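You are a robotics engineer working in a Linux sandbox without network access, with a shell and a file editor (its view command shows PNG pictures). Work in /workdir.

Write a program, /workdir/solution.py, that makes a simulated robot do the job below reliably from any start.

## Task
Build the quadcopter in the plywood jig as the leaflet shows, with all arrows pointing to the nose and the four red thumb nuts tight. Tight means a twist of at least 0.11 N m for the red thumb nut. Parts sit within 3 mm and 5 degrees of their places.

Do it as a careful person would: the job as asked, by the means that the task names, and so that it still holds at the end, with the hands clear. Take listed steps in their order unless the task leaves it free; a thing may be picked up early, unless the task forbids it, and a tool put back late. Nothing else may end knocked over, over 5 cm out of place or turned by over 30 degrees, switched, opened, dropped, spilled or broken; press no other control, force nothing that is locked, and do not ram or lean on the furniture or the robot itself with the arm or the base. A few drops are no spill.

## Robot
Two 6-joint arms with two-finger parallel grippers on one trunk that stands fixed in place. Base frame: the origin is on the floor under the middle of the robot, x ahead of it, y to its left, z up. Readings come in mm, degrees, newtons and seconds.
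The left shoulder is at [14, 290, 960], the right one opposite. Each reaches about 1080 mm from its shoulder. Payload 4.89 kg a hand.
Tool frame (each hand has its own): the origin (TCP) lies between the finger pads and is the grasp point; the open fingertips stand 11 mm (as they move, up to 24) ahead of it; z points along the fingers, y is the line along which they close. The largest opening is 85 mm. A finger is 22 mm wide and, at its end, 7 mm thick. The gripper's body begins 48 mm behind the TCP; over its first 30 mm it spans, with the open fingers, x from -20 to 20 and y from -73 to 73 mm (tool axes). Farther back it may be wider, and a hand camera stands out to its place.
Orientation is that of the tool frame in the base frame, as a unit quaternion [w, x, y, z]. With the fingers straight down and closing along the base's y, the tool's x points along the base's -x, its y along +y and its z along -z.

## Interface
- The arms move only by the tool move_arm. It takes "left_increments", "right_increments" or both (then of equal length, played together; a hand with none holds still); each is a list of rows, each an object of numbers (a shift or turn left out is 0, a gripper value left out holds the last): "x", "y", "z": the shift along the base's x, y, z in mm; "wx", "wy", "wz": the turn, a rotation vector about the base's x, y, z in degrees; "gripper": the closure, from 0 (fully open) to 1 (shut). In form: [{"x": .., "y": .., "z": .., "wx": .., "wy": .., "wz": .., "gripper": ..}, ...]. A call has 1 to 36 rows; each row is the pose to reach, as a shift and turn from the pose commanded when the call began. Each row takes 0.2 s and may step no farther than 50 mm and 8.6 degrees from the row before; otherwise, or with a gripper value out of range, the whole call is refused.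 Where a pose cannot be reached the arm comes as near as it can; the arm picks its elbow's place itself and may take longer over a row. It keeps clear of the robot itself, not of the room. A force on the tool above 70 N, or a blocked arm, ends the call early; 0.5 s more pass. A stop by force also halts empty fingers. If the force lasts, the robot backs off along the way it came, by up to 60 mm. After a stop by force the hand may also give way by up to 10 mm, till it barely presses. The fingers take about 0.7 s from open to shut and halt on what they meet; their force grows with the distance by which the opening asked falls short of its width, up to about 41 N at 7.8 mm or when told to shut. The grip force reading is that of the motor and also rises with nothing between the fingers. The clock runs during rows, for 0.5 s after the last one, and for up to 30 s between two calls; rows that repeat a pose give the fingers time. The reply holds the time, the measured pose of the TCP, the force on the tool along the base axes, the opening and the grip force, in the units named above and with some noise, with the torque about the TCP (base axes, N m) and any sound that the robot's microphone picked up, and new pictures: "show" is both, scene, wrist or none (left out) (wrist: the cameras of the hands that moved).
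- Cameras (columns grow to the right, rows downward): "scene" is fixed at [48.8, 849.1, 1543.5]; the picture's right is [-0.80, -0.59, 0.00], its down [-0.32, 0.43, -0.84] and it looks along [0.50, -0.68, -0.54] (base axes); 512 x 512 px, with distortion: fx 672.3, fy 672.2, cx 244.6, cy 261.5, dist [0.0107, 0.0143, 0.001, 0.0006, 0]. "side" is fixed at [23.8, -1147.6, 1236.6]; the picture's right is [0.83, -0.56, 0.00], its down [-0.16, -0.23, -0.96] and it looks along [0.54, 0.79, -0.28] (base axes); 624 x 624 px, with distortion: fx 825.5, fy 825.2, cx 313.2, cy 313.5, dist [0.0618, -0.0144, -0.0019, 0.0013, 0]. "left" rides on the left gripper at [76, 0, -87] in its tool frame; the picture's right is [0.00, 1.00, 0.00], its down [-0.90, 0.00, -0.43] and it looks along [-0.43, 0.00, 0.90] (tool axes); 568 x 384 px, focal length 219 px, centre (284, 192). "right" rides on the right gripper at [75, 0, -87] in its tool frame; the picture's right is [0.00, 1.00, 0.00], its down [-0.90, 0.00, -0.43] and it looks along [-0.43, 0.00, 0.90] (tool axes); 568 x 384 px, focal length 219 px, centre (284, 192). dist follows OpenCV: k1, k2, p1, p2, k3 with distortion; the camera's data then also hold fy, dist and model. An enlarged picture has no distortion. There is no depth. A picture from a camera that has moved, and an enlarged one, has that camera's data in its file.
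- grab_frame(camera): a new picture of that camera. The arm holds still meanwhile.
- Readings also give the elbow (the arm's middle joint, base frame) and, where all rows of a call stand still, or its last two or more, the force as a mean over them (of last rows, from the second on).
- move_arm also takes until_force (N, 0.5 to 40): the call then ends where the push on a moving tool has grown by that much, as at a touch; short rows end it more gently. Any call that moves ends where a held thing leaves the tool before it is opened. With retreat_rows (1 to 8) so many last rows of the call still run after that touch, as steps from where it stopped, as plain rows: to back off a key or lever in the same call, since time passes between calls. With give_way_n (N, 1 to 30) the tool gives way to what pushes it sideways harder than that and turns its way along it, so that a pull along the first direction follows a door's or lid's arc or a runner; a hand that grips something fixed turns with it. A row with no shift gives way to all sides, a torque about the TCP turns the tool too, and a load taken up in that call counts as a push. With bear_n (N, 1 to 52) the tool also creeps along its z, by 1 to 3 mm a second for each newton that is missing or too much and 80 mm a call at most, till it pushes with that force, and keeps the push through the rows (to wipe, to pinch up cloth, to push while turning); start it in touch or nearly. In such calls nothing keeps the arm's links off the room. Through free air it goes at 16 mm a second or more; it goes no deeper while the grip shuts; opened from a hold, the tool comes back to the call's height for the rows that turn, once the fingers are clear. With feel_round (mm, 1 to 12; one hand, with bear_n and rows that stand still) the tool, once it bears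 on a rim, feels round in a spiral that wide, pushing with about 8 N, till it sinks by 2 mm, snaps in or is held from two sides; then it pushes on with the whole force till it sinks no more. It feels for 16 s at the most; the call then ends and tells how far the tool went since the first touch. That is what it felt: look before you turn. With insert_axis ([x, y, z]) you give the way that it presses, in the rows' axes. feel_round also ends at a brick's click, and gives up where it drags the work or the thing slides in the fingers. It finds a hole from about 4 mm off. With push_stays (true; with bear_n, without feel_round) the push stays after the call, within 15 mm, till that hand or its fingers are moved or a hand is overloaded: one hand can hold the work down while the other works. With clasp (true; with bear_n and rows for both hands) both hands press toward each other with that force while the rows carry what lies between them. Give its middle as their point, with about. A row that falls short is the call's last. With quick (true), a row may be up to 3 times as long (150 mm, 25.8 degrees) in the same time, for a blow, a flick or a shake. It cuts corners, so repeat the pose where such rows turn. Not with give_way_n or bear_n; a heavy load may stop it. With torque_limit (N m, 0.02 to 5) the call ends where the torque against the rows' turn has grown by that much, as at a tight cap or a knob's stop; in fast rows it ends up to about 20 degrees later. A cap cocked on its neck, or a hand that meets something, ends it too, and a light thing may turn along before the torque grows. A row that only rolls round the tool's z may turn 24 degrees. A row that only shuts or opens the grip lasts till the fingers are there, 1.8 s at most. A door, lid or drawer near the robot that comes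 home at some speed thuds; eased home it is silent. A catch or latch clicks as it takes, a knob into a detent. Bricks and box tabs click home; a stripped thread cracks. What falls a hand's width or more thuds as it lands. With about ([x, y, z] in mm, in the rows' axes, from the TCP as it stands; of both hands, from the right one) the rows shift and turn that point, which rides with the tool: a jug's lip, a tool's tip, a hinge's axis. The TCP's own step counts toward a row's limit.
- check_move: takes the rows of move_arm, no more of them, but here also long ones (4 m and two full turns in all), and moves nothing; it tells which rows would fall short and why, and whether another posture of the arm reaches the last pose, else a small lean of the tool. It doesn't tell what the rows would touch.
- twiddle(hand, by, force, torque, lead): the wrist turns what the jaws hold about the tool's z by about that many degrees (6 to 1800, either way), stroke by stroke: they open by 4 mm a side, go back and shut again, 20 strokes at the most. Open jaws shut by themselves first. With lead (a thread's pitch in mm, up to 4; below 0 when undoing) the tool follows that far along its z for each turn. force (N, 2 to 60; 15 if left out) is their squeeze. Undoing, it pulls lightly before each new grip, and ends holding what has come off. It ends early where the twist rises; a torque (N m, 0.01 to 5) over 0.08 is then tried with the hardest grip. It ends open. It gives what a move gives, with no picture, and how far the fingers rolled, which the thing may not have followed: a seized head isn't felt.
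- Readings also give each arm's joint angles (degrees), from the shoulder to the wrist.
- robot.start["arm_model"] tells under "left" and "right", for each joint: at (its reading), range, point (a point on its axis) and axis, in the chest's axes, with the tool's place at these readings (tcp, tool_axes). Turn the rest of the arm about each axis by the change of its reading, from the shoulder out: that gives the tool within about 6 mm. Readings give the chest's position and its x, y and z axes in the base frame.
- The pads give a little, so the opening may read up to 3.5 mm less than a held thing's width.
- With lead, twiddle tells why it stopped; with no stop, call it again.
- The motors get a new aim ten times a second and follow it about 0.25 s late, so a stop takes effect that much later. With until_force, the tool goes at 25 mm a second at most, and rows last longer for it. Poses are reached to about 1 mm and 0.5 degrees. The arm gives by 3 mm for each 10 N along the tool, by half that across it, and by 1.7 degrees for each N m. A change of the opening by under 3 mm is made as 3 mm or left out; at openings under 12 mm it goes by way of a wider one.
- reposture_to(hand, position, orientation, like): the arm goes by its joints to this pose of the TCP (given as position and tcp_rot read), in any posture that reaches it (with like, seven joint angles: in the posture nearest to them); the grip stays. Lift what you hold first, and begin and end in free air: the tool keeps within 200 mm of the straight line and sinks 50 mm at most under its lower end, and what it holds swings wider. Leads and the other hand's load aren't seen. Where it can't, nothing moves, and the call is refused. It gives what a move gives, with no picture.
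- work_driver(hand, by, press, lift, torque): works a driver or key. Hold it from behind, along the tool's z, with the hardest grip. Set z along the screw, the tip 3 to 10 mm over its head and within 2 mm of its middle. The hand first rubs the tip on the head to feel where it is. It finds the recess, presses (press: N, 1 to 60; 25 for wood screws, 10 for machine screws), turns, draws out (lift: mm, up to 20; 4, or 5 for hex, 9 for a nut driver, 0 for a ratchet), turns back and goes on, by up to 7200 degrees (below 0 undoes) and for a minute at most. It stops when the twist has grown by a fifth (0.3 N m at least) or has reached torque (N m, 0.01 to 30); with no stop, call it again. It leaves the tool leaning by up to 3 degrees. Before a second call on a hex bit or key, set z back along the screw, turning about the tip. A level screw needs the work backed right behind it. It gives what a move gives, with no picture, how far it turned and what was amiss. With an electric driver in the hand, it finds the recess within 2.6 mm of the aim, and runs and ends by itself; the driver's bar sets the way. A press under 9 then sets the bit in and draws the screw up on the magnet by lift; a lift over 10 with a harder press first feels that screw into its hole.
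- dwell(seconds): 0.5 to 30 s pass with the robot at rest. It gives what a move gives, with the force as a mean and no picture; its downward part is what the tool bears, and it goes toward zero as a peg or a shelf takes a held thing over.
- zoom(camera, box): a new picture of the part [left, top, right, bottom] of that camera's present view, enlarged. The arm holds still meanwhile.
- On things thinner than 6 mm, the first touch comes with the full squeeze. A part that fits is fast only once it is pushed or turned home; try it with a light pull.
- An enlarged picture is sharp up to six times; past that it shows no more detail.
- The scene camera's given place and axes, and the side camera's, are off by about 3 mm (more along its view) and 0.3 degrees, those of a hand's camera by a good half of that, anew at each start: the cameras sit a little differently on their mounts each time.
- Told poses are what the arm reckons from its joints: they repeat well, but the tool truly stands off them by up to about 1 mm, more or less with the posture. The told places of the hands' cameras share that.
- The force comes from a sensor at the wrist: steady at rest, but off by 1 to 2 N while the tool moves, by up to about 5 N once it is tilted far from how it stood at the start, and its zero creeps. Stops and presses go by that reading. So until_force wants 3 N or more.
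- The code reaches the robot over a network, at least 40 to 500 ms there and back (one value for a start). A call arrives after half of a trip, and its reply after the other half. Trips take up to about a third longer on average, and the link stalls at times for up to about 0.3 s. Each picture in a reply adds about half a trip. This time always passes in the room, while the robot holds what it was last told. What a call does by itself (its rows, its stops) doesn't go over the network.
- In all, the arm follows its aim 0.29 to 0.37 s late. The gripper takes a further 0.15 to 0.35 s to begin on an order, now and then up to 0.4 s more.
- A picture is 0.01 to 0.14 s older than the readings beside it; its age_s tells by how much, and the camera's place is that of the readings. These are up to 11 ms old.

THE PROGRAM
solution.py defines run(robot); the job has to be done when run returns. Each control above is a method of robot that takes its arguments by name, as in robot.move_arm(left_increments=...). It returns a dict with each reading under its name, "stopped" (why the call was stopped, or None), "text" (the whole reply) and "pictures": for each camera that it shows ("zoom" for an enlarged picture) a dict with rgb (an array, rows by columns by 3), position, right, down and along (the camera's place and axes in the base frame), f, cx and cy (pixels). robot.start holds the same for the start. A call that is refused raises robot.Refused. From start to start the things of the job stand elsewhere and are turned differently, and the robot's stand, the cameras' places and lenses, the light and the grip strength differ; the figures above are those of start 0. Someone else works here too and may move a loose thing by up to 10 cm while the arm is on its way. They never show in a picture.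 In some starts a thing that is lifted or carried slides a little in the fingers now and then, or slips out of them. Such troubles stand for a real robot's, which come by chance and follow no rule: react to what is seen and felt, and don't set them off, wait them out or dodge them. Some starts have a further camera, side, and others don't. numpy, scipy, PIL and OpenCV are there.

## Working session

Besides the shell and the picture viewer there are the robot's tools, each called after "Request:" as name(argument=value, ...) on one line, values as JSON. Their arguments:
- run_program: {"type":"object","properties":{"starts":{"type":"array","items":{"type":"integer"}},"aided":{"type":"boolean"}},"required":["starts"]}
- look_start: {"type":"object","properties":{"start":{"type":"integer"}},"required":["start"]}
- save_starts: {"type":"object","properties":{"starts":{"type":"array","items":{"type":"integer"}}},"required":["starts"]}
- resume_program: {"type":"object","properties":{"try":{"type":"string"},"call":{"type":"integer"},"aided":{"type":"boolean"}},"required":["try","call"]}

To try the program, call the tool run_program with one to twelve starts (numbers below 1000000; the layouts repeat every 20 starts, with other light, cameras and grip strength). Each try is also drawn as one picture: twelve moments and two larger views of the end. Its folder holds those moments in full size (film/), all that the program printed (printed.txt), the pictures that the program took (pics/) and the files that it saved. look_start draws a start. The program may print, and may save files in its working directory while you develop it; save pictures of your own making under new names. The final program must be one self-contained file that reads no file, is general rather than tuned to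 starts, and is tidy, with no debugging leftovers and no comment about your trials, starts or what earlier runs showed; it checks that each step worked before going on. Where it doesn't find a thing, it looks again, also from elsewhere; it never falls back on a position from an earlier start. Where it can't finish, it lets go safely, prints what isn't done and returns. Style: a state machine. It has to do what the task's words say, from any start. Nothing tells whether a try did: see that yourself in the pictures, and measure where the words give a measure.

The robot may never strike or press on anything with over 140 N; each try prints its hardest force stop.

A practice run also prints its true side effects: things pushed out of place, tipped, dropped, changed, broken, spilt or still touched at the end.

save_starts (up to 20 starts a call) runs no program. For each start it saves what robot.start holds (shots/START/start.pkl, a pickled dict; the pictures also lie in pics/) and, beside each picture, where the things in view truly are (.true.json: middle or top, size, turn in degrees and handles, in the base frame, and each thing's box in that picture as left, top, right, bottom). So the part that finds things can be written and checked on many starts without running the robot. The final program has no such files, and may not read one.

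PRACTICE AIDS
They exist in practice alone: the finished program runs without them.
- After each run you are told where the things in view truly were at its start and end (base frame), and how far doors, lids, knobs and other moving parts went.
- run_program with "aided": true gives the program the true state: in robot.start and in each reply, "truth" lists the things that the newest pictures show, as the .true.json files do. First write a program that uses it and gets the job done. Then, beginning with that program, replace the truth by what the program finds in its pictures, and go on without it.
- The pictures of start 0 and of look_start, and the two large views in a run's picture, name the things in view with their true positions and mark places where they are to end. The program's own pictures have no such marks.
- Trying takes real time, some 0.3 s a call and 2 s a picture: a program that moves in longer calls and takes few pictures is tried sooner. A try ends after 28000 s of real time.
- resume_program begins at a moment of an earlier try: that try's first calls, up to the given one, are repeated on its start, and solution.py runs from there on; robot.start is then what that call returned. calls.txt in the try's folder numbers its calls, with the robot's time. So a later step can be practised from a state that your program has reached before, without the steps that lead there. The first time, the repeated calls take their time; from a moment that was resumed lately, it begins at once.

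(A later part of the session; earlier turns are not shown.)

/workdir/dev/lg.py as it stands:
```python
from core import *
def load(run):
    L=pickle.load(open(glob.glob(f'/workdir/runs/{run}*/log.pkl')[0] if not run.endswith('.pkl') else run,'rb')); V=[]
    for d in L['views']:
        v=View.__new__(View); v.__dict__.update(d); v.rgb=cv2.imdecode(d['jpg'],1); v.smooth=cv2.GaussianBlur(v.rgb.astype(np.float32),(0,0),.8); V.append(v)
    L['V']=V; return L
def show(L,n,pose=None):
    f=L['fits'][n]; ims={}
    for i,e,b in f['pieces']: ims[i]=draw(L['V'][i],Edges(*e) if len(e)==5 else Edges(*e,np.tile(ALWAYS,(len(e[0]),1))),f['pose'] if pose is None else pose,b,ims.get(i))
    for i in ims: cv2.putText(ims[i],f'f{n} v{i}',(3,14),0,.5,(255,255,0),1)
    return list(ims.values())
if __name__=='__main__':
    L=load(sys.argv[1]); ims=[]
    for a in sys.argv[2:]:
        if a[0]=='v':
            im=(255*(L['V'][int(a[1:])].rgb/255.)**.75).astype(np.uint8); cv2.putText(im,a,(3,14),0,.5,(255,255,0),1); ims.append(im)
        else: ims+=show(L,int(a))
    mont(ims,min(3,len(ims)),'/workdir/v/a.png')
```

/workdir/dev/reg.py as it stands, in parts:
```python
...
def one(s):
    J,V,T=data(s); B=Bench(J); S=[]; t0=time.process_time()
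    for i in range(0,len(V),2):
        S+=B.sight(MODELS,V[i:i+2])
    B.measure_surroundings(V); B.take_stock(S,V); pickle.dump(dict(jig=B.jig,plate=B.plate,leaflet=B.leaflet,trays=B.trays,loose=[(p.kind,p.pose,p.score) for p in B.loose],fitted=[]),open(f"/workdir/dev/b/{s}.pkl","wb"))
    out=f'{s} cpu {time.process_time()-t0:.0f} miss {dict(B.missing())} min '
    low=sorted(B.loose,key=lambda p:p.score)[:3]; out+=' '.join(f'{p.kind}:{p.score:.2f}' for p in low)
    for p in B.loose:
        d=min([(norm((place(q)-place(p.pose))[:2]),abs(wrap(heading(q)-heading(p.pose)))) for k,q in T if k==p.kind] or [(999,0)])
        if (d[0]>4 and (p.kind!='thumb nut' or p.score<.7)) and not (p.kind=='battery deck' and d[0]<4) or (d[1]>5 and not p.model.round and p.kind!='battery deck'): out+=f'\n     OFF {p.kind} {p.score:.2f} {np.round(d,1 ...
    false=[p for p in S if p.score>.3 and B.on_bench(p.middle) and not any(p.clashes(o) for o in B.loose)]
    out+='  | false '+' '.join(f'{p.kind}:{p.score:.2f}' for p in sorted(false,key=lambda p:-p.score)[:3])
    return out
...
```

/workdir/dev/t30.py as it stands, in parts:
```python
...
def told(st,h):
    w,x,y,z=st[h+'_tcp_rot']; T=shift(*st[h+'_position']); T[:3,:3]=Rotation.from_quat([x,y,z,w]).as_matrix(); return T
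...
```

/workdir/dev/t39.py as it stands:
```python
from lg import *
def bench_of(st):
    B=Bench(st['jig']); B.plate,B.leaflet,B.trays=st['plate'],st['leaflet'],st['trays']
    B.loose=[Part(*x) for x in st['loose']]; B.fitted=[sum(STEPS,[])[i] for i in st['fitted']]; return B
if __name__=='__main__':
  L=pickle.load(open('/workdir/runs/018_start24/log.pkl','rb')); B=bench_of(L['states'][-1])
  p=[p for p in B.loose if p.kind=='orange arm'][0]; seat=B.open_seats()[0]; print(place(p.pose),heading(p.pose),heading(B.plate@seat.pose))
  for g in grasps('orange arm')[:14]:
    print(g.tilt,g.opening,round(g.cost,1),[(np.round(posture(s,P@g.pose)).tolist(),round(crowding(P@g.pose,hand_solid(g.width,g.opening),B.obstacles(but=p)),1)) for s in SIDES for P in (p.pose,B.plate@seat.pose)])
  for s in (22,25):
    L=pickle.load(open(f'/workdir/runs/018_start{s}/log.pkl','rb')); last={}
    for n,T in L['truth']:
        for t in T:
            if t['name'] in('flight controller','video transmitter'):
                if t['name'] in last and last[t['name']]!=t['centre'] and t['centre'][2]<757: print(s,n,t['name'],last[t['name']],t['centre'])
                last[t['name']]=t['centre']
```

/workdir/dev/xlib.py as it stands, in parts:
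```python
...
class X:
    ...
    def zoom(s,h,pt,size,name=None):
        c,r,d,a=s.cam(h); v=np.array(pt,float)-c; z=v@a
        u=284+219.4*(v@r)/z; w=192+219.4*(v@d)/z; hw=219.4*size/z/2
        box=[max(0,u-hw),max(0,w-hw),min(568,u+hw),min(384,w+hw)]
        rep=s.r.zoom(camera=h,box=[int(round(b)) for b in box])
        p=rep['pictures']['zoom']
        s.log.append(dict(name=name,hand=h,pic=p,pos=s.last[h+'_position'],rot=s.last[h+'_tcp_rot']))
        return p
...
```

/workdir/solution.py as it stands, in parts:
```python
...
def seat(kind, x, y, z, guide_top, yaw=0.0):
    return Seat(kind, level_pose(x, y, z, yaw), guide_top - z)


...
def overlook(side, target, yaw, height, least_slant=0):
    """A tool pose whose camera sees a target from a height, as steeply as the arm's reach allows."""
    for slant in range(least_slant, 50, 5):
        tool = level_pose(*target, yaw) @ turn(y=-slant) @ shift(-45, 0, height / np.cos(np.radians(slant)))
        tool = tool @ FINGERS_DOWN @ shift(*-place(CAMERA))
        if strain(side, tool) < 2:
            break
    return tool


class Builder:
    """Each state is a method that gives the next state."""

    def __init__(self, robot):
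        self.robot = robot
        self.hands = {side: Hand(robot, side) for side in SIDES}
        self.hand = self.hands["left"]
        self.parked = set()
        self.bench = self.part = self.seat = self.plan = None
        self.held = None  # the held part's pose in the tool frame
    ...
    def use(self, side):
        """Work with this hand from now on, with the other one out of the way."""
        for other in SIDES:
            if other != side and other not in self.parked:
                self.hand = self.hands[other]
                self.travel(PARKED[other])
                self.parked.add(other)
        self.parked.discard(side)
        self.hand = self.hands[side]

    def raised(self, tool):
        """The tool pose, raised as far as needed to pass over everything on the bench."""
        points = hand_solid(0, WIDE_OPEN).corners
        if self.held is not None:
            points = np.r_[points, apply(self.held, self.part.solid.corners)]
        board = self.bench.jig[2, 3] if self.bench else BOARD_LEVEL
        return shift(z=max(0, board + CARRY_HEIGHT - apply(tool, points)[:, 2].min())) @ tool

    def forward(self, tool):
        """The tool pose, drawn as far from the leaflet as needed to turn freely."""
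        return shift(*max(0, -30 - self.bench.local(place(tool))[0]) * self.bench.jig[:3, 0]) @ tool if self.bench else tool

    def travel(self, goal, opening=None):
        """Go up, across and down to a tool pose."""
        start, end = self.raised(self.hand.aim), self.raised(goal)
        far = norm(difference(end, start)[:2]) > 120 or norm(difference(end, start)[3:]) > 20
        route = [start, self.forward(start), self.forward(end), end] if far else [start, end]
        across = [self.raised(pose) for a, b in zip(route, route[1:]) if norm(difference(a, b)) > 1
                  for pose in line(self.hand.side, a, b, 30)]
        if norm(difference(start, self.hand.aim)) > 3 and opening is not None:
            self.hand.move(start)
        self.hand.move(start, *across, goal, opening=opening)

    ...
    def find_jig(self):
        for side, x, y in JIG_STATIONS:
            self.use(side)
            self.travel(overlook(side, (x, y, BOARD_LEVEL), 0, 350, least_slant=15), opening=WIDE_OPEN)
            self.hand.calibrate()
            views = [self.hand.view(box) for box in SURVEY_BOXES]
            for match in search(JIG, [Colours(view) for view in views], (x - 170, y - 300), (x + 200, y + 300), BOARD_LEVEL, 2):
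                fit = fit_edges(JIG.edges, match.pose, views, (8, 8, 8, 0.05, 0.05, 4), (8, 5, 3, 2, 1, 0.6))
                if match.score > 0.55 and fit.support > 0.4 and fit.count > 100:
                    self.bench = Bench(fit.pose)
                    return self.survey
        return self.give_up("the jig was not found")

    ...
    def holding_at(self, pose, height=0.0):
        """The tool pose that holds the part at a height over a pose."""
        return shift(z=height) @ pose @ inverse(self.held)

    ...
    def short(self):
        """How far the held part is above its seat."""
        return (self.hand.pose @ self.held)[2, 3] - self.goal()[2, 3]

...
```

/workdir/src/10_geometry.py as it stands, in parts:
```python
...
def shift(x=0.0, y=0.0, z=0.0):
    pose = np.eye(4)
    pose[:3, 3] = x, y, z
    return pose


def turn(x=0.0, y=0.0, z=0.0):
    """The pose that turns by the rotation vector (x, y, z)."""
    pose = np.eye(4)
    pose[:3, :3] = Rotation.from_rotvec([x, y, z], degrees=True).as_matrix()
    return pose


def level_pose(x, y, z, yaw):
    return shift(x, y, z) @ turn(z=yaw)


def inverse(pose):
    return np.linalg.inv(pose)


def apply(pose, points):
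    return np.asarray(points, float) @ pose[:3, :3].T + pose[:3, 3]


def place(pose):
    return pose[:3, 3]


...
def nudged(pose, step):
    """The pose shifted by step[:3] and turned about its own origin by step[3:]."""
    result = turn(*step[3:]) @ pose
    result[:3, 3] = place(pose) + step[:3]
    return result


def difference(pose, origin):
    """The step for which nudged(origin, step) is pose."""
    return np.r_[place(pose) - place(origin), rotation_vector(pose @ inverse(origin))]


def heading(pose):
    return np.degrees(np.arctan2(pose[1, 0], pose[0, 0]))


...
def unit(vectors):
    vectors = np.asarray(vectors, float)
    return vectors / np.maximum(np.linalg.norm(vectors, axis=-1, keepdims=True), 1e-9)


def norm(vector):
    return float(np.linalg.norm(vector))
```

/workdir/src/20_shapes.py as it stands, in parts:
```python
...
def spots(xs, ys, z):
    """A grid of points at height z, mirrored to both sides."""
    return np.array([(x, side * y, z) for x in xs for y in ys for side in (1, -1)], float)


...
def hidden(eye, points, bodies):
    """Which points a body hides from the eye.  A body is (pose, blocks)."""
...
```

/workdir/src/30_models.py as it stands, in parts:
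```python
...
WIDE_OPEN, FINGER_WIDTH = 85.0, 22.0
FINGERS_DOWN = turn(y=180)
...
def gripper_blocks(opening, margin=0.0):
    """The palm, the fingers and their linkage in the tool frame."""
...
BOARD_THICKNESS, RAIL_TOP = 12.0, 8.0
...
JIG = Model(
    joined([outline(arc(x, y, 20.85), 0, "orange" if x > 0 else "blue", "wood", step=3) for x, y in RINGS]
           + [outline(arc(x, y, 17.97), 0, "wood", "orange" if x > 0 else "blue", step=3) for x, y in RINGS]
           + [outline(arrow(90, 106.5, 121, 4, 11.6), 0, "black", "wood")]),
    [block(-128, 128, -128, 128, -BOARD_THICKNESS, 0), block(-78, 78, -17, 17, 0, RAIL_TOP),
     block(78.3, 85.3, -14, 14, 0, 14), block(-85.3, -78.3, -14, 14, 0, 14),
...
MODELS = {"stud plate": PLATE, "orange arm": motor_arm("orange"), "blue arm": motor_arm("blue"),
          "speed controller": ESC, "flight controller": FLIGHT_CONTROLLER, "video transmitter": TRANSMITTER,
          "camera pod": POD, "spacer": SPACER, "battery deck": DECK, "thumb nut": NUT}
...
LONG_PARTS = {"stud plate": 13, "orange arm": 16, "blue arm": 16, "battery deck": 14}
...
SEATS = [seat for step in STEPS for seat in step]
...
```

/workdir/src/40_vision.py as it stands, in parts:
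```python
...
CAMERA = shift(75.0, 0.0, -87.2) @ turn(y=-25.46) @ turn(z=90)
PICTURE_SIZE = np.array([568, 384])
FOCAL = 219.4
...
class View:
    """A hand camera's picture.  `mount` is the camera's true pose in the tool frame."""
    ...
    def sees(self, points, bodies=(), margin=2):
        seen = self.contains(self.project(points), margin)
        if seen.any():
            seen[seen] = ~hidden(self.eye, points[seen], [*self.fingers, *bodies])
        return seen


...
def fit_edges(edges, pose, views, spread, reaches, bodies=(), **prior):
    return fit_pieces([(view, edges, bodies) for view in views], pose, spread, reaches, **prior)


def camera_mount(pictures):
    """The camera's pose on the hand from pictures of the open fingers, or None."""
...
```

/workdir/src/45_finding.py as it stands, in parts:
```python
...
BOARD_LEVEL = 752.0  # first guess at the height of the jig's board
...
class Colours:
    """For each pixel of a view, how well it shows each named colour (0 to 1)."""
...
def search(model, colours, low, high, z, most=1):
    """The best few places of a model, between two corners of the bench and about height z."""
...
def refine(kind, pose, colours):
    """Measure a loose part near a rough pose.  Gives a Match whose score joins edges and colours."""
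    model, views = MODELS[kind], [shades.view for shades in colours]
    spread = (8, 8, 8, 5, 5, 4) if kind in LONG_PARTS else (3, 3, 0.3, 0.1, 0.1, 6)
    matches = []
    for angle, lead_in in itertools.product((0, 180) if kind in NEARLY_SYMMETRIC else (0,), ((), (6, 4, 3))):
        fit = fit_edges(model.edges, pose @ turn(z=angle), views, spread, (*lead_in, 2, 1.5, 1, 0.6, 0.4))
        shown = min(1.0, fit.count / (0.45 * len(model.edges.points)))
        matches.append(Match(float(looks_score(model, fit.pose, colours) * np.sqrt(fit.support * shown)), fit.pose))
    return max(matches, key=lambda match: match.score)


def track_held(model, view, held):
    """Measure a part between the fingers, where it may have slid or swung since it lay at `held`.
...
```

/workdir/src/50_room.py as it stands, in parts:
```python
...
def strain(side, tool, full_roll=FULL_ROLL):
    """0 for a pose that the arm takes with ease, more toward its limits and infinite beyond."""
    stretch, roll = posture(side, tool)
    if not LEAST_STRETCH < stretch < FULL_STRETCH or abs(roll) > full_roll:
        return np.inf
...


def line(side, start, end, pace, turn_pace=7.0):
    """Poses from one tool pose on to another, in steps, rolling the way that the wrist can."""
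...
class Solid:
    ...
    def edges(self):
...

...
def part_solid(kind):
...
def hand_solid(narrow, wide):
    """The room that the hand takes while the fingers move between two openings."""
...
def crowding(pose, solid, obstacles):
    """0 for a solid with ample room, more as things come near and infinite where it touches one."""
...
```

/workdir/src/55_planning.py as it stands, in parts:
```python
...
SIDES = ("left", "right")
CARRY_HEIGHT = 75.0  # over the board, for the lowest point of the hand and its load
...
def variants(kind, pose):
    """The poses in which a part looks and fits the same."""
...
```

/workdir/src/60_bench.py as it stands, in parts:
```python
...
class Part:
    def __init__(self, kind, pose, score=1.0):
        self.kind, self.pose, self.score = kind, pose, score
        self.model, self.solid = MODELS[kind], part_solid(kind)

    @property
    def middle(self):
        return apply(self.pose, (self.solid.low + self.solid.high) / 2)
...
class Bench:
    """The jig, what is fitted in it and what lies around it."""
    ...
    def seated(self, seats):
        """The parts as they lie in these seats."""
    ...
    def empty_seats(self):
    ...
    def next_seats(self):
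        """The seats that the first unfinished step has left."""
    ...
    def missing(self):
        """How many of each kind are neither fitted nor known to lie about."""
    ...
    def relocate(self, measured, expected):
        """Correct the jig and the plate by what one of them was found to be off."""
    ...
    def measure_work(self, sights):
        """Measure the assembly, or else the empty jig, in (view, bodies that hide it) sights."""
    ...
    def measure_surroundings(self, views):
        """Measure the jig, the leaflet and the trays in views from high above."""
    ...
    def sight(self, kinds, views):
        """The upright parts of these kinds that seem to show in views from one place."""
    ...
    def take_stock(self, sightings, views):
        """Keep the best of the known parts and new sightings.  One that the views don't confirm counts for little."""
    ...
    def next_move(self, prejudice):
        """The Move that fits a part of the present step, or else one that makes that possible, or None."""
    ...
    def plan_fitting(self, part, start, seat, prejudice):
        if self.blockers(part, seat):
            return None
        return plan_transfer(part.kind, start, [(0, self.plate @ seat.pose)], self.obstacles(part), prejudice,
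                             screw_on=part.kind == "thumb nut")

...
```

View /workdir/v/a.png

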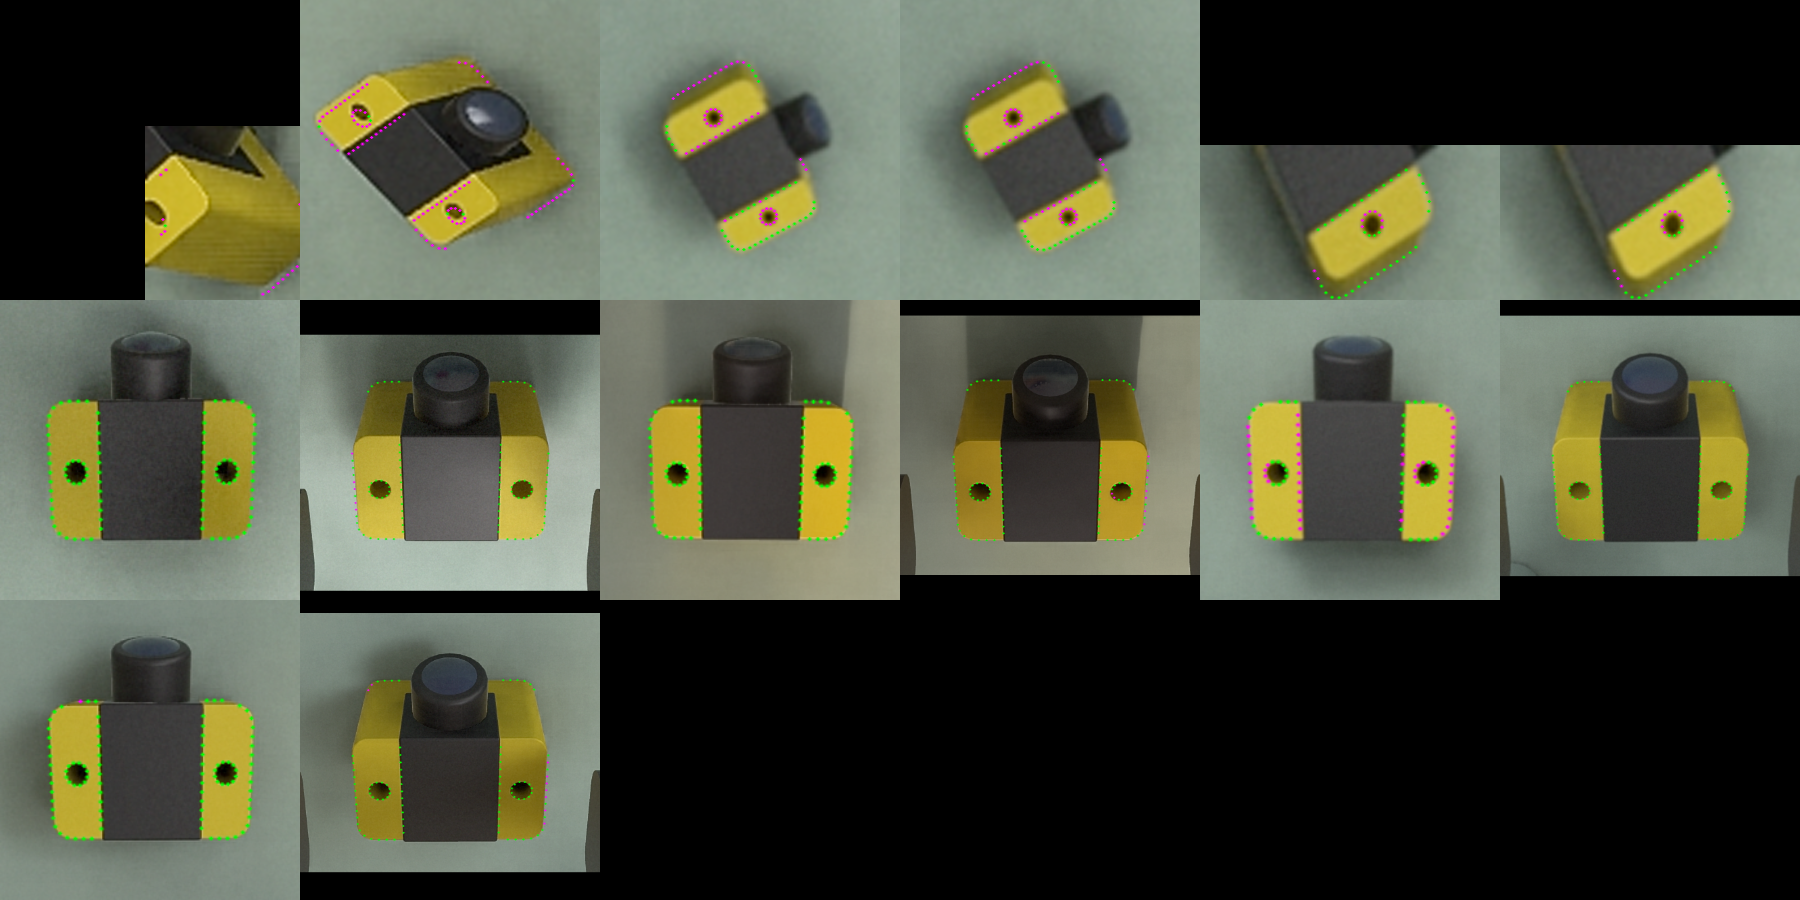

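```bash
cd /workdir && python - <<'E'
p='src/45_finding.py'; s=open(p).read()
s=s.replace('''        shown = min(1.0, fit.count / (0.45 * len(model.edges.points)))
''','''        shown = np.any([view.sees(apply(fit.pose, model.edges.points)) for view in views], axis=0).mean()
''')
s+='''

def measure_on_guides(model, view, seated, rise, bodies):
    """Measure a part that should lie in its seat but may have stuck higher up."""
    return max((fit_edges(model.edges, shift(z=height) @ seated, [view], (0.4, 0.4, 3, 2, 2, 1), (1.5, 1, 0.6, 0.4), bodies)
                for height in np.arange(0, rise + 3, 2.5)),
               key=lambda fit: fit.support - 0.1 * (fit.pose[2, 3] > seated[2, 3] + 2))
'''
open(p,'w').write(s)
E
cat > src/70_hand.py <<'E'
# ---------------------------------------------------------------- one arm with its gripper and camera

ROWS_PER_CALL = 36
FINGER_BOXES = ([142, 192, 426, 384], [213, 288, 355, 384])
SURVEY_BOXES = ([40, 20, 324, 212], [244, 20, 528, 212])
PAD_GIVE = 4.5  # the opening may read this much less than a held part's width


class Halted(Exception):
    """A move through what should be free air was cut short."""


class Dropped(Exception):
    """The held part is no longer between the fingers."""


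class Hand:
    def __init__(self, robot, side):
        self.robot, self.side = robot, side
        self.mount = None
        self.offset = np.zeros(6)  # from the told pose to the one that the camera's data imply
        self.held_width = 0.0
        self.note(robot.start)
        self.lose_track()

    def note(self, reply):
        w, x, y, z = reply[f"{self.side}_tcp_rot"]
        self.told = shift(*reply[f"{self.side}_position"])
        self.told[:3, :3] = Rotation.from_quat([x, y, z, w]).as_matrix()
        self.opening = reply[f"{self.side}_width"]
        return reply

    def lose_track(self):
        """The commanded pose is not known any more.  The readings after the next free moves will tell it."""
        self.commanded, self.free_moves = self.told, 0

    @property
    def pose(self):
        """Where the tool is."""
        return nudged(self.told, self.offset)

    @property
    def aim(self):
        """Where the tool was last sent.  The arm takes a pose only to about a millimetre."""
        return nudged(self.commanded, self.offset)

    # ------------------------------------------------------------ moving

    def play(self, poses, opening=None, **options):
        """Run one call with a row for each pose.  Gives why it was stopped, or None."""
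        steps = [difference(pose, self.aim) for pose in poses]
        rows = [dict(zip(("x", "y", "z", "wx", "wy", "wz"), step.round(3).tolist())) for step in steps]
        if opening is not None:
            rows[0]["gripper"] = float(np.clip(1 - opening / WIDE_OPEN, 0, 1))
        reply = self.note(self.robot.move_arm(**{f"{self.side}_increments": rows}, **options))
        self.commanded, stopped = nudged(self.commanded, steps[-1]), reply["stopped"]
        if self.held_width and self.opening < self.held_width - PAD_GIVE:
            self.lose_track()
            raise Dropped
        if stopped and "as was asked" in stopped:
            self.commanded[2, 3] = self.told[2, 3]
        elif stopped or "bear_n" in options or "out of reach" in reply["text"]:
            self.lose_track()
        return stopped

    def move(self, *poses, pace=40.0, opening=None):
        """Go through free air by way of these poses."""
        path = [self.aim]
        for pose in poses:
            path += line(self.side, path[-1], pose, pace) if norm(difference(pose, path[-1])) > 0.01 else []
        path = path[1:] + path[-1:]
        while path:
            count = sum(1 for _ in itertools.takewhile(
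                lambda pose: norm(difference(pose, self.aim)[3:]) < 160, path[:ROWS_PER_CALL]))
            stopped = self.play(path[:count], opening)
            if stopped or norm(difference(path[count - 1], self.pose)) > 15:
                self.lose_track()
                raise Halted(stopped or "the arm fell short")
            path, opening = path[count:], None
        self.free_moves += 1
        self.commanded = nudged(self.commanded, max(0.2, 1 / self.free_moves) * difference(self.told, self.commanded))

    def feel_down(self, tool, legs, force):
        """Go straight down to a tool pose until a touch.  A leg is (height over it, step size)."""
        heights = [self.aim[2, 3] - tool[2, 3]] * 3
        for end, step in legs:
            if end < heights[-1]:
                heights += np.linspace(heights[-1], end, int(np.ceil((heights[-1] - end) / step)) + 1)[1:].tolist()
        path = [shift(z=height) @ tool for height in heights]
        return any(self.play(path[first:first + ROWS_PER_CALL], until_force=force)
                   for first in range(0, len(path), ROWS_PER_CALL))

    def feel_round(self):
        """Bear down and circle until the held part sinks."""
        self.play([self.aim] * 3, bear_n=9, feel_round=4, insert_axis=[0, 0, -1])

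    def twiddle(self, **options):
        reply = self.note(self.robot.twiddle(hand=self.side, **options))
        self.held_width = 0.0
        self.lose_track()
        return reply

    def shut_on(self, width):
        """Shut the fingers.  Gives whether they met something of that width."""
        self.play([self.aim] * 2, opening=0)
        self.held_width = width if -PAD_GIVE < self.opening - width < 2 else 0.0
        return bool(self.held_width)

    def open_to(self, opening):
        self.held_width = 0.0
        self.play([self.aim] * 2, opening)

    # ------------------------------------------------------------ looking

    def picture(self, box):
        picture = self.robot.zoom(camera=self.side, box=[int(round(edge)) for edge in box])["pictures"]["zoom"]
        self.offset = difference(View(picture).tool, self.told)
        return picture

    def view(self, box):
        return View(self.picture(box), CAMERA if self.mount is None else self.mount, max(self.opening, self.held_width))

    def look(self, points, margin=6.0):
        """A view enlarged to take in these points, with a margin in mm."""
        local = apply(inverse(self.pose @ (CAMERA if self.mount is None else self.mount)), points)
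        depths = np.maximum(local[:, 2:], 20)
        low = np.maximum((PICTURE_SIZE / 2 + FOCAL * (local[:, :2] - margin) / depths).min(0), 0)
        high = np.minimum((PICTURE_SIZE / 2 + FOCAL * (local[:, :2] + margin) / depths).max(0), PICTURE_SIZE)
        size = PICTURE_SIZE * np.clip(((high - low) / PICTURE_SIZE).max(), 1 / 6, 1)
        corner = np.clip((low + high - size) / 2, 0, PICTURE_SIZE - size)
        return self.view([*corner, *(corner + size)])

    def calibrate(self):
        """Find out how the camera sits on the hand, if that is not known yet."""
        if self.mount is None and self.opening > WIDE_OPEN - 1:
            self.mount = camera_mount([self.picture(box) for box in FINGER_BOXES])
E
cat > src/80_builder.py <<'E'
# ---------------------------------------------------------------- the state machine

PARKED = {"left": shift(400, 470, 1080) @ FINGERS_DOWN, "right": shift(380, -440, 1080) @ FINGERS_DOWN}
# Where to look for the jig, in the base frame.
JIG_STATIONS = [("left", 780, 100), ("left", 640, 300), ("right", 780, -200), ("left", 600, 0), ("right", 600, -300)]
# Where to look for parts, in the jig's frame: at first, and for what did not show from there.
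SURVEY_STATIONS = [("left", 85, -220), ("left", -60, -220), ("left", -60, 0), ("left", 85, 0),
                   ("right", 85, 280), ("right", -60, 280), ("right", -230, 300)]
OTHER_STATIONS = [("right", 10, 370), ("right", 140, 360), ("right", -150, 370), ("right", -150, 180), ("right", 10, 160),
                  ("right", 140, 140), ("left", 140, -90), ("left", 10, -110), ("left", -130, -100), ("left", -130, -310),
                  ("left", 10, -330), ("left", 140, -310)]

SEAT_TOLERANCE = 2.2
NUT_PERCH = 4.5  # how far above its seat a nut meets the thread
THREAD_PITCH, NUT_TORQUE = 0.7, 0.17


def overlook(side, target, yaw, height, least_slant=0):
    """A tool pose whose camera sees a target from a height, as steeply as the arm's reach allows."""
    for slant in range(least_slant, 50, 5):
        tool = level_pose(*target, yaw) @ turn(y=-slant) @ shift(-45, 0, height / np.cos(np.radians(slant)))
        tool = tool @ FINGERS_DOWN @ shift(*-place(CAMERA))
        if strain(side, tool) < 2:
            break
    return tool


class Builder:
    """Each state is a method that gives the next state."""

    def __init__(self, robot):
        self.robot = robot
        self.hands = {side: Hand(robot, side) for side in SIDES}
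        self.hand, self.parked = self.hands["left"], set()
        self.bench = self.part = self.seat = self.plan = None
        self.held = None  # the held part's pose in the tool frame, as last measured
        self.gripped = None  # the same when it was taken, or after it last slid
        self.tries = Counter()  # since the last part was fitted
        self.trouble = None

    def run(self):
        state = self.find_jig
        while state:
            try:
                state = state()
            except Dropped:
                state = self.recover
            except (Halted, self.robot.Refused):
                state = self.report if self.exhausted("halt", 8) else self.back_off

    def exhausted(self, what, most):
        """Count a try.  Gives whether it is one too many."""
        self.tries[what] += 1
        return self.tries[what] > most

    # ------------------------------------------------------------ getting about

    def use(self, side):
        """Work with this hand from now on, with the other one out of the way."""
        for other in SIDES:
            if other != side:
                self.park(other)
        self.parked.discard(side)
        self.hand = self.hands[side]

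    def park(self, side):
        if side not in self.parked:
            self.hand = self.hands[side]
            self.travel(PARKED[side])
            self.parked.add(side)

    def raised(self, tool):
        """The tool pose, raised as far as needed to pass over everything on the bench."""
        points = hand_solid(0, WIDE_OPEN).corners
        if self.held is not None:
            points = np.r_[points, apply(self.held, self.part.solid.corners)]
        board = self.bench.jig[2, 3] if self.bench else BOARD_LEVEL
        return shift(z=max(0, board + CARRY_HEIGHT - apply(tool, points)[:, 2].min())) @ tool

    def forward(self, tool):
        """The tool pose, drawn as far from the leaflet as needed to turn freely."""
        if not self.bench:
            return tool
        return shift(*max(0, -30 - self.bench.local(place(tool))[0]) * self.bench.jig[:3, 0]) @ tool

    def travel(self, goal, opening=None):
        """Go up, across and down to a tool pose."""
        hand, pace = self.hand, 40 if self.held is None else 22
        start, end = self.raised(hand.aim), self.raised(goal)
        far = norm(difference(end, start)[:2]) > 120 or norm(difference(end, start)[3:]) > 20
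        route = [start, self.forward(start), self.forward(end), end] if far else [start, end]
        across = [self.raised(pose) for a, b in zip(route, route[1:]) if norm(difference(a, b)) > 1
                  for pose in line(hand.side, a, b, 0.8 * pace)]
        if norm(difference(start, hand.aim)) > 3 and opening is not None:
            hand.move(start)
        hand.move(start, *across, goal, pace=pace, opening=opening)

    def rise(self):
        self.hand.move(self.raised(shift(z=10) @ self.hand.aim), pace=12)

    def back_off(self):
        self.rise()
        if self.trouble or self.tries["halt"] > 4:
            return self.give_up("the arm is blocked")
        if self.held is not None:
            return self.align if self.seat else self.put_down
        return self.choose if self.bench else self.find_jig

    # ------------------------------------------------------------ finding the work

    def find_jig(self):
        for side, x, y in JIG_STATIONS:
            self.use(side)
            self.travel(overlook(side, (x, y, BOARD_LEVEL), 0, 350, least_slant=15), WIDE_OPEN)
            self.hand.calibrate()
            views = [self.hand.view(box) for box in SURVEY_BOXES]
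            for match in search(JIG, list(map(Colours, views)), (x - 170, y - 300), (x + 200, y + 300), BOARD_LEVEL, 2):
                fit = fit_edges(JIG.edges, match.pose, views, (8, 8, 8, 0.05, 0.05, 4), (8, 5, 3, 2, 1, 0.6))
                if match.score > 0.55 and fit.support > 0.4 and fit.count > 100:
                    self.bench = Bench(fit.pose)
                    return self.survey
        return self.give_up("the jig was not found")

    def scan(self, side, x, y, height=320):
        """Views of the bench around a place in the jig's frame."""
        jig = self.bench.jig
        self.use(side)
        self.travel(overlook(side, apply(jig, [x, y, -BOARD_THICKNESS]), heading(jig) + 180, height), WIDE_OPEN)
        self.hand.calibrate()
        return [self.hand.view(box) for box in SURVEY_BOXES]

    def survey(self):
        bench = self.bench
        scans = [self.scan(*station) for station in SURVEY_STATIONS]
        bench.measure_surroundings([view for views in scans for view in views])
        bench.take_stock([part for views in scans for part in bench.sight(MODELS, views)], [])
        return self.choose

    def look_for(self, kind, stations, height):
        """Take stock from one station after another until a part of this kind is seen well."""
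        bench = self.bench
        for station in stations:
            views = self.scan(*station, height)
            bench.take_stock(bench.sight({seat.kind for seat in bench.empty_seats()}, views), views)
            if not bench.missing()[kind] and all(part.score > 0.62 for part in bench.loose if part.kind == kind):
                return

    def search_nearby(self):
        """The part is not where it was thought to be."""
        self.bench.loose.remove(self.part)
        x, y, _ = np.clip(self.bench.local(self.part.middle), [-230, -330, 0], [140, 370, 0])
        self.look_for(self.part.kind, [(self.hand.side, x, y)], 320)
        return self.choose

    def search_again(self):
        """No part of the present step is known, or none can be taken."""
        kind = self.bench.next_seats()[0].kind
        if self.exhausted("search", 3):
            return self.give_up(f"the {kind} was not found" if self.bench.missing()[kind] else f"the {kind} cannot be taken")
        stations, height = (OTHER_STATIONS, 250) if self.tries["search"] == 2 else (SURVEY_STATIONS, 320)
        for part in self.bench.loose:
            part.score = min(part.score, 0.5) if part.kind == kind else part.score
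        self.look_for(kind, sorted(stations, key=lambda station: station[0] != self.hand.side), height)
        return self.choose

    # ------------------------------------------------------------ picking up

    def prejudice(self, side, grasp):
        """A cost for changing hands, and for a grasp that has failed."""
        return 1.0 * (side != self.hand.side) + 3 * self.tries[side, grasp.tilt, grasp.opening]

    def blame_grasp(self):
        self.tries[self.plan.side, self.plan.grasp.tilt, self.plan.grasp.opening] += 1

    def choose(self):
        seats = self.bench.next_seats()
        if not seats:
            return self.finish
        if self.exhausted("choice", 16):
            return self.give_up(f"the {seats[0].kind} could not be fitted")
        move = self.bench.next_move(self.prejudice)
        if not move:
            return self.search_again
        self.part, self.seat, self.plan = move
        return self.approach

    def approach(self):
        """Look at the part from above, then from just over the grasp."""
        part, grasp = self.part, self.plan.grasp
        self.use(self.plan.side)
        hand, planned, variant = self.hand, part.pose, inverse(part.pose) @ self.plan.start
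        obstacles, solid = self.bench.obstacles(), hand_solid(grasp.opening, grasp.opening)
        above = self.raised(self.plan.start @ grasp.pose)
        aside = [shift(*-way * unit(above[:3, 0] * [1, 1, 0])) @ above for way in (60, 30)]
        self.travel(next((pose for pose in aside if strain(hand.side, pose) < 3 and not crowding(pose, solid, obstacles)), above),
                    grasp.opening)
        first = hand.look(part.corners, margin=25)
        part.score, part.pose = refine(part.kind, planned, [Colours(first)])
        if part.score < 0.45:
            return self.search_nearby
        if norm(difference(part.pose, planned)) > 7:
            return self.choose
        tool = part.pose @ variant @ grasp.pose
        hand.move(self.raised(tool), shift(z=22) @ tool)
        second = hand.look(part.corners)
        spread = (2, 2, 3, 2, 2, 3) if part.kind in LONG_PARTS else (2, 2, 2, 0.1, 0.1, 3)
        fit = fit_edges(part.model.edges, part.pose, [first, second], spread, (2, 1.5, 1, 0.6, 0.4))
        if fit_edges(part.model.edges, fit.pose, [second], (0.3,) * 6, (0.6, 0.4)).support < 0.4:
            self.blame_grasp()
            return self.choose
        part.pose = fit.pose
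        self.plan = self.plan._replace(start=part.pose @ variant)
        return self.grasp

    def grasp(self):
        hand, grasp = self.hand, self.plan.grasp
        tool = self.plan.start @ grasp.pose
        hand.feel_down(tool, [(4, 2.5), (0, 1.5)], force=5)
        if hand.pose[2, 3] - tool[2, 3] < 2:
            if hand.shut_on(grasp.width):
                self.held = self.gripped = inverse(hand.pose) @ self.plan.start
                return self.lift
            hand.open_to(grasp.opening)
        self.blame_grasp()
        self.rise()
        return self.choose

    def measure_held(self):
        """Measure how the part lies in the hand.  Gives whether it was seen there."""
        hand, model = self.hand, self.part.model
        points = apply(hand.pose @ self.held, model.edges.points)
        shown = ~hidden(place(hand.pose @ CAMERA), points, [(hand.pose, gripper_blocks(hand.held_width))])
        fit, has_moved = track_held(model, hand.look(points[shown] if shown.any() else points, margin=9), self.gripped)
        if fit.support < 0.35:
            return False
        self.held = fit.pose
        if has_moved:
            self.gripped = fit.pose
        return True

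    def lift(self):
        self.hand.move(shift(z=30) @ self.hand.aim, pace=8)
        if not self.measure_held():
            return self.put_back
        return self.align if self.seat else self.put_down

    def recover(self):
        """The part has slipped out: it may have gone down its guides, or it lies below the hand."""
        self.part.pose = self.hand.pose @ self.held
        self.held, self.hand.held_width = None, 0.0
        if self.trouble:
            return self.finish
        over_seat = self.seat and norm(difference(self.part.pose, self.goal())[:2]) < 5
        return self.release if over_seat else self.search_nearby

    # ------------------------------------------------------------ putting down

    def holding_at(self, pose, height=0.0):
        """The tool pose that holds the part at a height over a pose."""
        return shift(z=height) @ pose @ inverse(self.held)

    def put_back(self):
        """Return the part to where it was taken, to take it anew."""
        self.blame_grasp()
        self.plan = self.plan._replace(goal=self.plan.start)
        self.seat = None
        return self.put_down

    def put_down(self):
        goal = self.plan.goal
        self.travel(self.holding_at(goal, 15))
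        self.measure_held()
        self.hand.feel_down(self.holding_at(goal), [(4, 3), (-5, 1)], force=4)
        self.part.pose = goal
        return self.release

    def release(self):
        self.held = None
        self.hand.open_to(min(self.plan.grasp.opening, self.plan.grasp.width + 9))
        self.rise()
        return self.finish if self.trouble else self.check if self.seat else self.choose

    # ------------------------------------------------------------ fitting

    def goal(self):
        """The seat's pose as last measured, in the variant that was planned."""
        return min(variants(self.seat.kind, self.bench.plate @ self.seat.pose),
                   key=lambda pose: norm(difference(pose, self.plan.goal)))

    def short(self):
        """How far the held part is above its seat."""
        return (self.hand.pose @ self.held)[2, 3] - self.goal()[2, 3]

    def look_at_work(self):
        """A view of the assembly or the empty jig, with what the held part hides of it."""
        points = apply(self.bench.plate, spots((-80, 80), (60,), 0) if self.bench.fitted else spots((-125, 125), (125,), -8))
        view = self.hand.look(points[apply(inverse(self.hand.pose), points)[:, 0] > -150])
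        return view, [(view.tool @ self.held, self.part.model.blocks)]

    def align(self):
        """Measure the work from two heights over the seat, and the part in the hand."""
        rise = self.seat.rise
        self.travel(self.raised(self.holding_at(self.goal(), rise + 25)))
        self.measure_held()
        sights = [self.look_at_work()]
        self.bench.measure_work(sights)
        self.hand.move(self.holding_at(self.goal(), rise + 7), pace=12)
        self.bench.measure_work(sights + [self.look_at_work()])
        return self.insert if self.measure_held() else self.put_back

    def insert(self):
        hand, rise = self.hand, self.seat.rise
        is_nut = self.seat.kind == "thumb nut"
        home = NUT_PERCH + 1.7 if is_nut else SEAT_TOLERANCE
        for force in (5, 10):
            hand.feel_down(self.holding_at(self.goal()), [(rise - 3, 1), (4, 3), (-6, 1)], force)
            if self.short() < home:
                break
        else:
            self.measure_held()
        if self.short() > max(home, rise / 2) and self.tries["insert"]:
            hand.feel_round()
        if self.short() < max(home, rise / 2):
            return self.tighten if is_nut else self.release
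        hand.move(self.holding_at(self.goal(), rise + 7), pace=5)
        if self.exhausted("insert", 2):
            del self.tries["insert"]
            return self.put_back
        return self.align

    def tighten(self):
        """Run the nut down its stud, from a grip square to the stud, until the wrist feels the torque."""
        hand, grasp = self.hand, self.plan.grasp
        askew = norm(difference(self.held, inverse(grasp.pose))) > 2
        height, self.held = np.clip(self.short(), 3, 6), None
        for call in range(5):
            if call or askew:
                hand.open_to(grasp.width + 9)
                hand.move(shift(z=max(height, 1)) @ self.goal() @ grasp.pose, pace=5)
            reply = hand.twiddle(by=1800, force=20, torque=NUT_TORQUE, lead=THREAD_PITCH)
            height -= THREAD_PITCH * float(reply["fingers rolled"]) / 360
            if "torque asked" in (reply["stopped"] or ""):
                self.part.tight = True
                break
        return self.release

    def check(self):
        """See that the part lies in its seat."""
        bench, part, goal = self.bench, self.part, self.goal()
        view = self.hand.look(apply(goal, part.solid.corners), margin=30)
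        bench.measure_work([(view, [(goal, part.model.blocks)])])
        goal = self.goal()
        fit = measure_on_guides(part.model, view, goal, self.seat.rise, [other.body for other in bench.seated(bench.fitted)])
        part.pose = fit.pose
        if fit.support < 0.35:
            return self.search_nearby
        high = (apply(fit.pose, part.solid.corners) - apply(goal, part.solid.corners))[:, 2].mean() > 2.8
        if part.kind == "thumb nut" and (high or not part.tight):
            return self.give_up("a thumb nut does not go tight")
        if not high:
            bench.loose.remove(part)
            bench.fitted.append(self.seat)
            self.tries.clear()
        return self.choose

    # ------------------------------------------------------------ ending

    def give_up(self, trouble):
        self.trouble = self.trouble or trouble
        return self.finish if self.held is None else self.put_back

    def finish(self):
        for side in (self.hand.side, *SIDES):
            self.park(side)
        return self.report

    def report(self):
        left = Counter(seat.kind for seat in (self.bench.empty_seats() if self.bench else SEATS))
        if left:
            print(f"Stopped because {self.trouble or 'the arm is blocked'}.  Not fitted:",
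                  ", ".join(f"{count} x {kind}" for kind, count in left.items()))
        else:
            print("The quadcopter is built and its four thumb nuts are tight.")


def run(robot):
    Builder(robot).run()
E
python - <<'E'
p='/workdir/src/60_bench.py'; s=open(p).read()
s=s.replace('''        self.model, self.solid = MODELS[kind], part_solid(kind)

''','''        self.model, self.solid = MODELS[kind], part_solid(kind)
        self.tight = False

''',1)
open(p,'w').write(s)
E
grep -h -m3 "twiddle" -A1 runs/016*/debug.txt | cut -c1-300; grep -h "extra\|fingers rolled'" runs/01[0-7]*/{debug,printed}.txt | head -3 | cut -c1-400
```

```text
[310  627]     twiddle {'hand': 'right', 'by': 1800, 'force': 20, 'torque': 0.15, 'lead': 0.7} pos [753.8, -52.8, 831.7] F [0.0, 0.6, -0.3] T [-0.1, -0.02, 0.01] w 25.0 |  0
[310  627]       text fingers rolled: 1120.0 / strokes: 7
[311  689]     twiddle {'hand': 'right', 'by': 1800, 'force': 20, 'torque': 0.15, 'lead': 0.7} pos [753.1, -52.4, 830.3] F [-0.3, 0.2, 0.0] T [-0.04, -0.05, 0.0] w 25.0 |  0
[311  689]       text fingers rolled: 900.0 / strokes: 6
[312  715]     twiddle {'hand': 'right', 'by': 1800, 'force': 20, 'torque': 0.15, 'lead': 0.7} pos [753.3, -52.5, 830.0] F [0.1, 0.2, -0.5] T [-0.04, 0.0, 0.01] w 24.6 | the twist at the wrist rose to the torque asked for 0
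[312  715]       text fingers rolled: 127.0 / strokes: 3 / stopped: the twist at the wrist rose to the torque asked for
```

```bash
cd /workdir/dev && cat > t48.py <<'E'
from lg import *
from t39 import bench_of
from multiprocessing import Pool
cv2.setNumThreads(1)
def one(r):
    L=load(r); out=[]; H={}; C={}
    for n,f in enumerate(L['fits']):
        v=L['V'][f['pieces'][0][0]]; k=f['kind']
        if f['who']=='measure_held':
            if v.state=='lift': ref=inverse(v.tool)@f['start']
            t=time.process_time(); fit,mv=track_held(MODELS[k],v,ref); t=time.process_time()-t
            H.setdefault(k.split()[-1],[]).append(fit.support)
            if mv:
                p=apply(inverse(ref),[0,0,15]); d=difference(fit.pose@shift(*p),ref@shift(*p))
                out.append(f'  moved {r[-2:]} f{n} {k} {v.state} sup {fit.support:.2f} d {d[[0,2,4]]} t {t:.2f}'); ref=fit.pose
        if f['who']=='check':
            st=[s for s in L['states'] if s['call']<v.call][-1]; B=bench_of(st); 
            seat=min([s for s in B.empty_seats() if s.kind==k],key=lambda s:norm(place(B.plate@s.pose@shift(x=50*('arm' in k)))-place(f['start']@shift(x=50*('arm' in k)))))
            var=min(variants(k,B.plate@seat.pose),key=lambda p:norm(difference(p,f['start']))); B.relocate(f['start'],var); var=inverse(B.plate@seat.pose)@f['start']
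            B.measure_work([(v,[(f['start'],MODELS[k].blocks)])]); goal=B.plate@seat.pose@var
            fit=measure_on_guides(MODELS[k],v,goal,seat.rise,[o.body for o in B.seated(B.fitted)])
            C.setdefault(k.split()[-1],[]).append((fit.support,(apply(fit.pose,part_solid(k).corners)-apply(goal,part_solid(k).corners))[:,2].mean()))
            B.fitted.append(seat)
            for s2 in B.next_seats():
                g=B.plate@s2.pose
                if v.sees(apply(g,part_solid(s2.kind).corners)).mean()>.9:
                    fit=measure_on_guides(MODELS[s2.kind],v,g,s2.rise,[o.body for o in B.seated(B.fitted)])
                    C.setdefault('NO '+s2.kind.split()[-1],[]).append((fit.support,fit.pose[2,3]-g[2,3]))
    return out,H,C
if __name__=='__main__':
    HH={};CC={}
    for out,H,C in Pool(2).imap(one,['018_start'+s for s in '20 22 23 24 25 28 31'.split()]+['016']):
        if out: print('\n'.join(out))
        for k in H: HH.setdefault(k,[]).extend(H[k])
        for k in C: CC.setdefault(k,[]).extend(C[k])
    for k in HH: print('held',k,len(HH[k]),np.percentile(HH[k],[0,10,50]))
    for k in CC: X=np.array(CC[k]); print('check',k,len(X),'sup',np.percentile(X[:,0],[0,10,50,100]),'high',np.percentile(X[:,1],[0,50,90,100]))
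E
sed -i 's/B.fitted=\[sum(STEPS,\[\])\[i\] for i in st\[.fitted.\]\]/B.fitted=[SEATS[i] for i in st["fitted"]]/' t39.py; python t48.py
```

```text
  moved 20 f76 camera pod align sup 1.00 d [ 0.29  3.6  -1.5 ] t 0.24
  moved 22 f7 stud plate align sup 0.94 d [-0.33  0.16 -2.87] t 0.42
  moved 22 f18 orange arm align sup 0.85 d [-0.65  1.06 -0.53] t 0.34
  moved 22 f42 orange arm align sup 0.82 d [-0.21  0.09  1.55] t 0.33
  moved 22 f73 video transmitter lift sup 0.84 d [ 0.13 -1.66  0.2 ] t 0.27
  moved 22 f131 thumb nut align sup 1.00 d [ 0.08 -1.52 -0.18] t 0.22
  moved 23 f35 blue arm align sup 0.83 d [-1.14  1.25 -0.68] t 0.28
  moved 23 f43 orange arm align sup 0.87 d [-0.38  0.51  2.42] t 0.30
  moved 23 f60 flight controller align sup 1.00 d [0.53 2.51 0.72] t 0.37
  moved 25 f15 orange arm align sup 0.83 d [-0.78  1.82  2.22] t 0.31
  moved 25 f63 video transmitter lift sup 0.89 d [ 0.4  -1.6   1.22] t 0.35
  moved 25 f73 camera pod align sup 1.00 d [ 0.56  3.63 -0.84] t 0.32
  moved 28 f39 orange arm align sup 0.79 d [-0.87  0.57  6.1 ] t 0.37
  moved 28 f120 thumb nut align sup 1.00 d [-0.42 -2.09 -0.48] t 0.21
  moved 28 f144 thumb nut align sup 1.00 d [-0.23 -1.67 -0.59] t 0.24
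  moved 31 f15 orange arm align sup 0.81 d [-0.43  1.08 -0.41] t 0.29
  moved 31 f23 blue arm align sup 0.83 d [-0.52  1.04 -0.57] t 0.32
  moved 31 f67 video transmitter lift sup 0.87 d [-1.13 -0.54  1.85] t 0.33
  moved 31 f69 video transmitter align sup 0.78 d [-0.01  1.1   3.1 ] t 0.28
  moved 16 f12 video transmitter lift sup 0.94 d [ 1.26 -2.47  1.5 ] t 0.31
held plate 15 [0.87 0.89 0.93]
held arm 57 [0.73 0.79 0.87]
held controller 29 [0.8  0.83 0.96]
held transmitter 14 [0.77 0.78 0.83]
held pod 15 [1. 1. 1.]
held spacer 24 [0.79 0.89 0.96]
held deck 6 [0.87 0.87 0.91]
held nut 25 [0.85 0.88 0.94]
check plate 7 sup [0.84 0.84 0.88 0.95] high [-0.2   0.4   0.68  1.07]
check arm 27 sup [0.7  0.71 0.79 0.84] high [-0.7   0.38  0.8   0.89]
check controller 12 sup [0.82 0.86 0.94 0.99] high [-0.24  0.58  1.14  1.69]
check NO controller 6 sup [0.26 0.27 0.29 0.31] high [0.52 1.59 3.35 3.88]
check transmitter 5 sup [0.65 0.66 0.69 0.75] high [0.01 0.35 0.6  0.66]
check pod 3 sup [1. 1. 1. 1.] high [0.49 0.7  0.93 0.99]
check spacer 12 sup [0.86 0.93 0.97 1.  ] high [-1.07 -0.29  0.79  0.99]
check deck 3 sup [0.79 0.79 0.8  0.8 ] high [0.2  0.39 0.54 0.58]
check NO nut 6 sup [0.02 0.05 0.11 0.17] high [-2.25 -0.14  1.11  1.26]
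check nut 12 sup [0.06 0.1  0.58 0.76] high [-0.23  2.27  4.39  4.7 ]
```

```bash
cd /workdir/dev && cat > plan.py <<'E'
from t39 import *
from multiprocessing import Pool
cv2.setNumThreads(1)
def simulate(B):
    out=''; side='left'; n=0; ok=True
    while B.next_seats():
        m=B.next_move(lambda s,g:1.0*(s!=side)); n+=1
        if not m or n>26:
            seat=B.next_seats()[0]; ps=[p for p in B.loose if p.kind==seat.kind]; ok&=not ps
            out+=f' !!{seat.kind}{[B.local(p.middle).round().tolist() for p in ps]}'; B.fitted.append(seat)
            if ps: B.loose.remove(ps[0])
            continue
        q=m.plan; side=q.side
        if q.cost>9 or not m.seat: out+=f" {''.join(w[0] for w in m.part.kind.split())}:{'' if m.seat else '~'}{q.side[0].upper()}{q.grasp.tilt or ''}/{q.cost:.0f}"
        if m.seat: B.loose.remove(m.part); B.fitted.append(m.seat)
        else: m.part.pose=q.goal; out+=str(B.local(m.part.middle)[:2].round().astype(int).tolist()).replace(' ','')
    return ok,out
def one(s):
    t0=time.time(); ok,out=simulate(bench_of(pickle.load(open(f'/workdir/dev/b/{s}.pkl','rb'))))
    return f'{s}:{out}  [{time.time()-t0:.0f}s]'
if __name__=='__main__':
    for o in Pool(2).imap(one,sys.argv[1:] or list(range(20))+['018_start24']): print(o,flush=True)
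E
python plan.py
```

```text
0: sc:L-10/10  [14s]
1: sc:L10/10 vt:~R/3[-15,90]  [21s]
2: sc:L10/10 fc:L-10/11  [20s]
3: sc:L-10/10 vt:~L-20/8[-15,-90] tn:~L-40/14[-15,-90]  [23s]
4: sc:R10/12  [26s]
5: sc:L-10/10  [16s]
6: ba:L30/9 sc:L10/10  [18s]
7: sc:L10/11 fc:L-10/12 vt:~L-40/15[-15,-90] !!thumb nut[[54.0, 138.0, -6.0], [55.0, 148.0, -6.0]]  [33s]
8: !!speed controller[]  [15s]
9: sc:~R30/16[-15,-90] sc:L10/11 fc:~R-40/22[-15,90] vt:L-10/10 s:R-30/9  [22s]
10: sc:L10/10 vt:R-10/10  [18s]
11: sc:L-10/10 fc:~R-30/20[-15,-90] tn:~L-20/6[-15,-90]  [24s]
12: ba:L20/13 sc:R/12 vt:R-10/10 !!thumb nut[[-261.0, 199.0, -6.0]]  [15s]
13: sc:L-10/10 fc:R-20/20 vt:R-10/11  [19s]
14: sc:L-10/10 vt:R-10/11  [17s]
15: sc:L10/10  [18s]
16: ba:L10/9 sc:L-10/11 vt:R10/10  [19s]
17: sc:L-10/10 vt:R-10/9  [18s]
18: sc:L-10/10 vt:R-10/11  [21s]
19: sc:L-20/13 fc:L-10/10 vt:~L-20/6[-15,-90] tn:~L-30/10[-15,-90] tn:~R-40/15[-15,90]  [28s]
018_start24: sc:R10/12  [28s]
```

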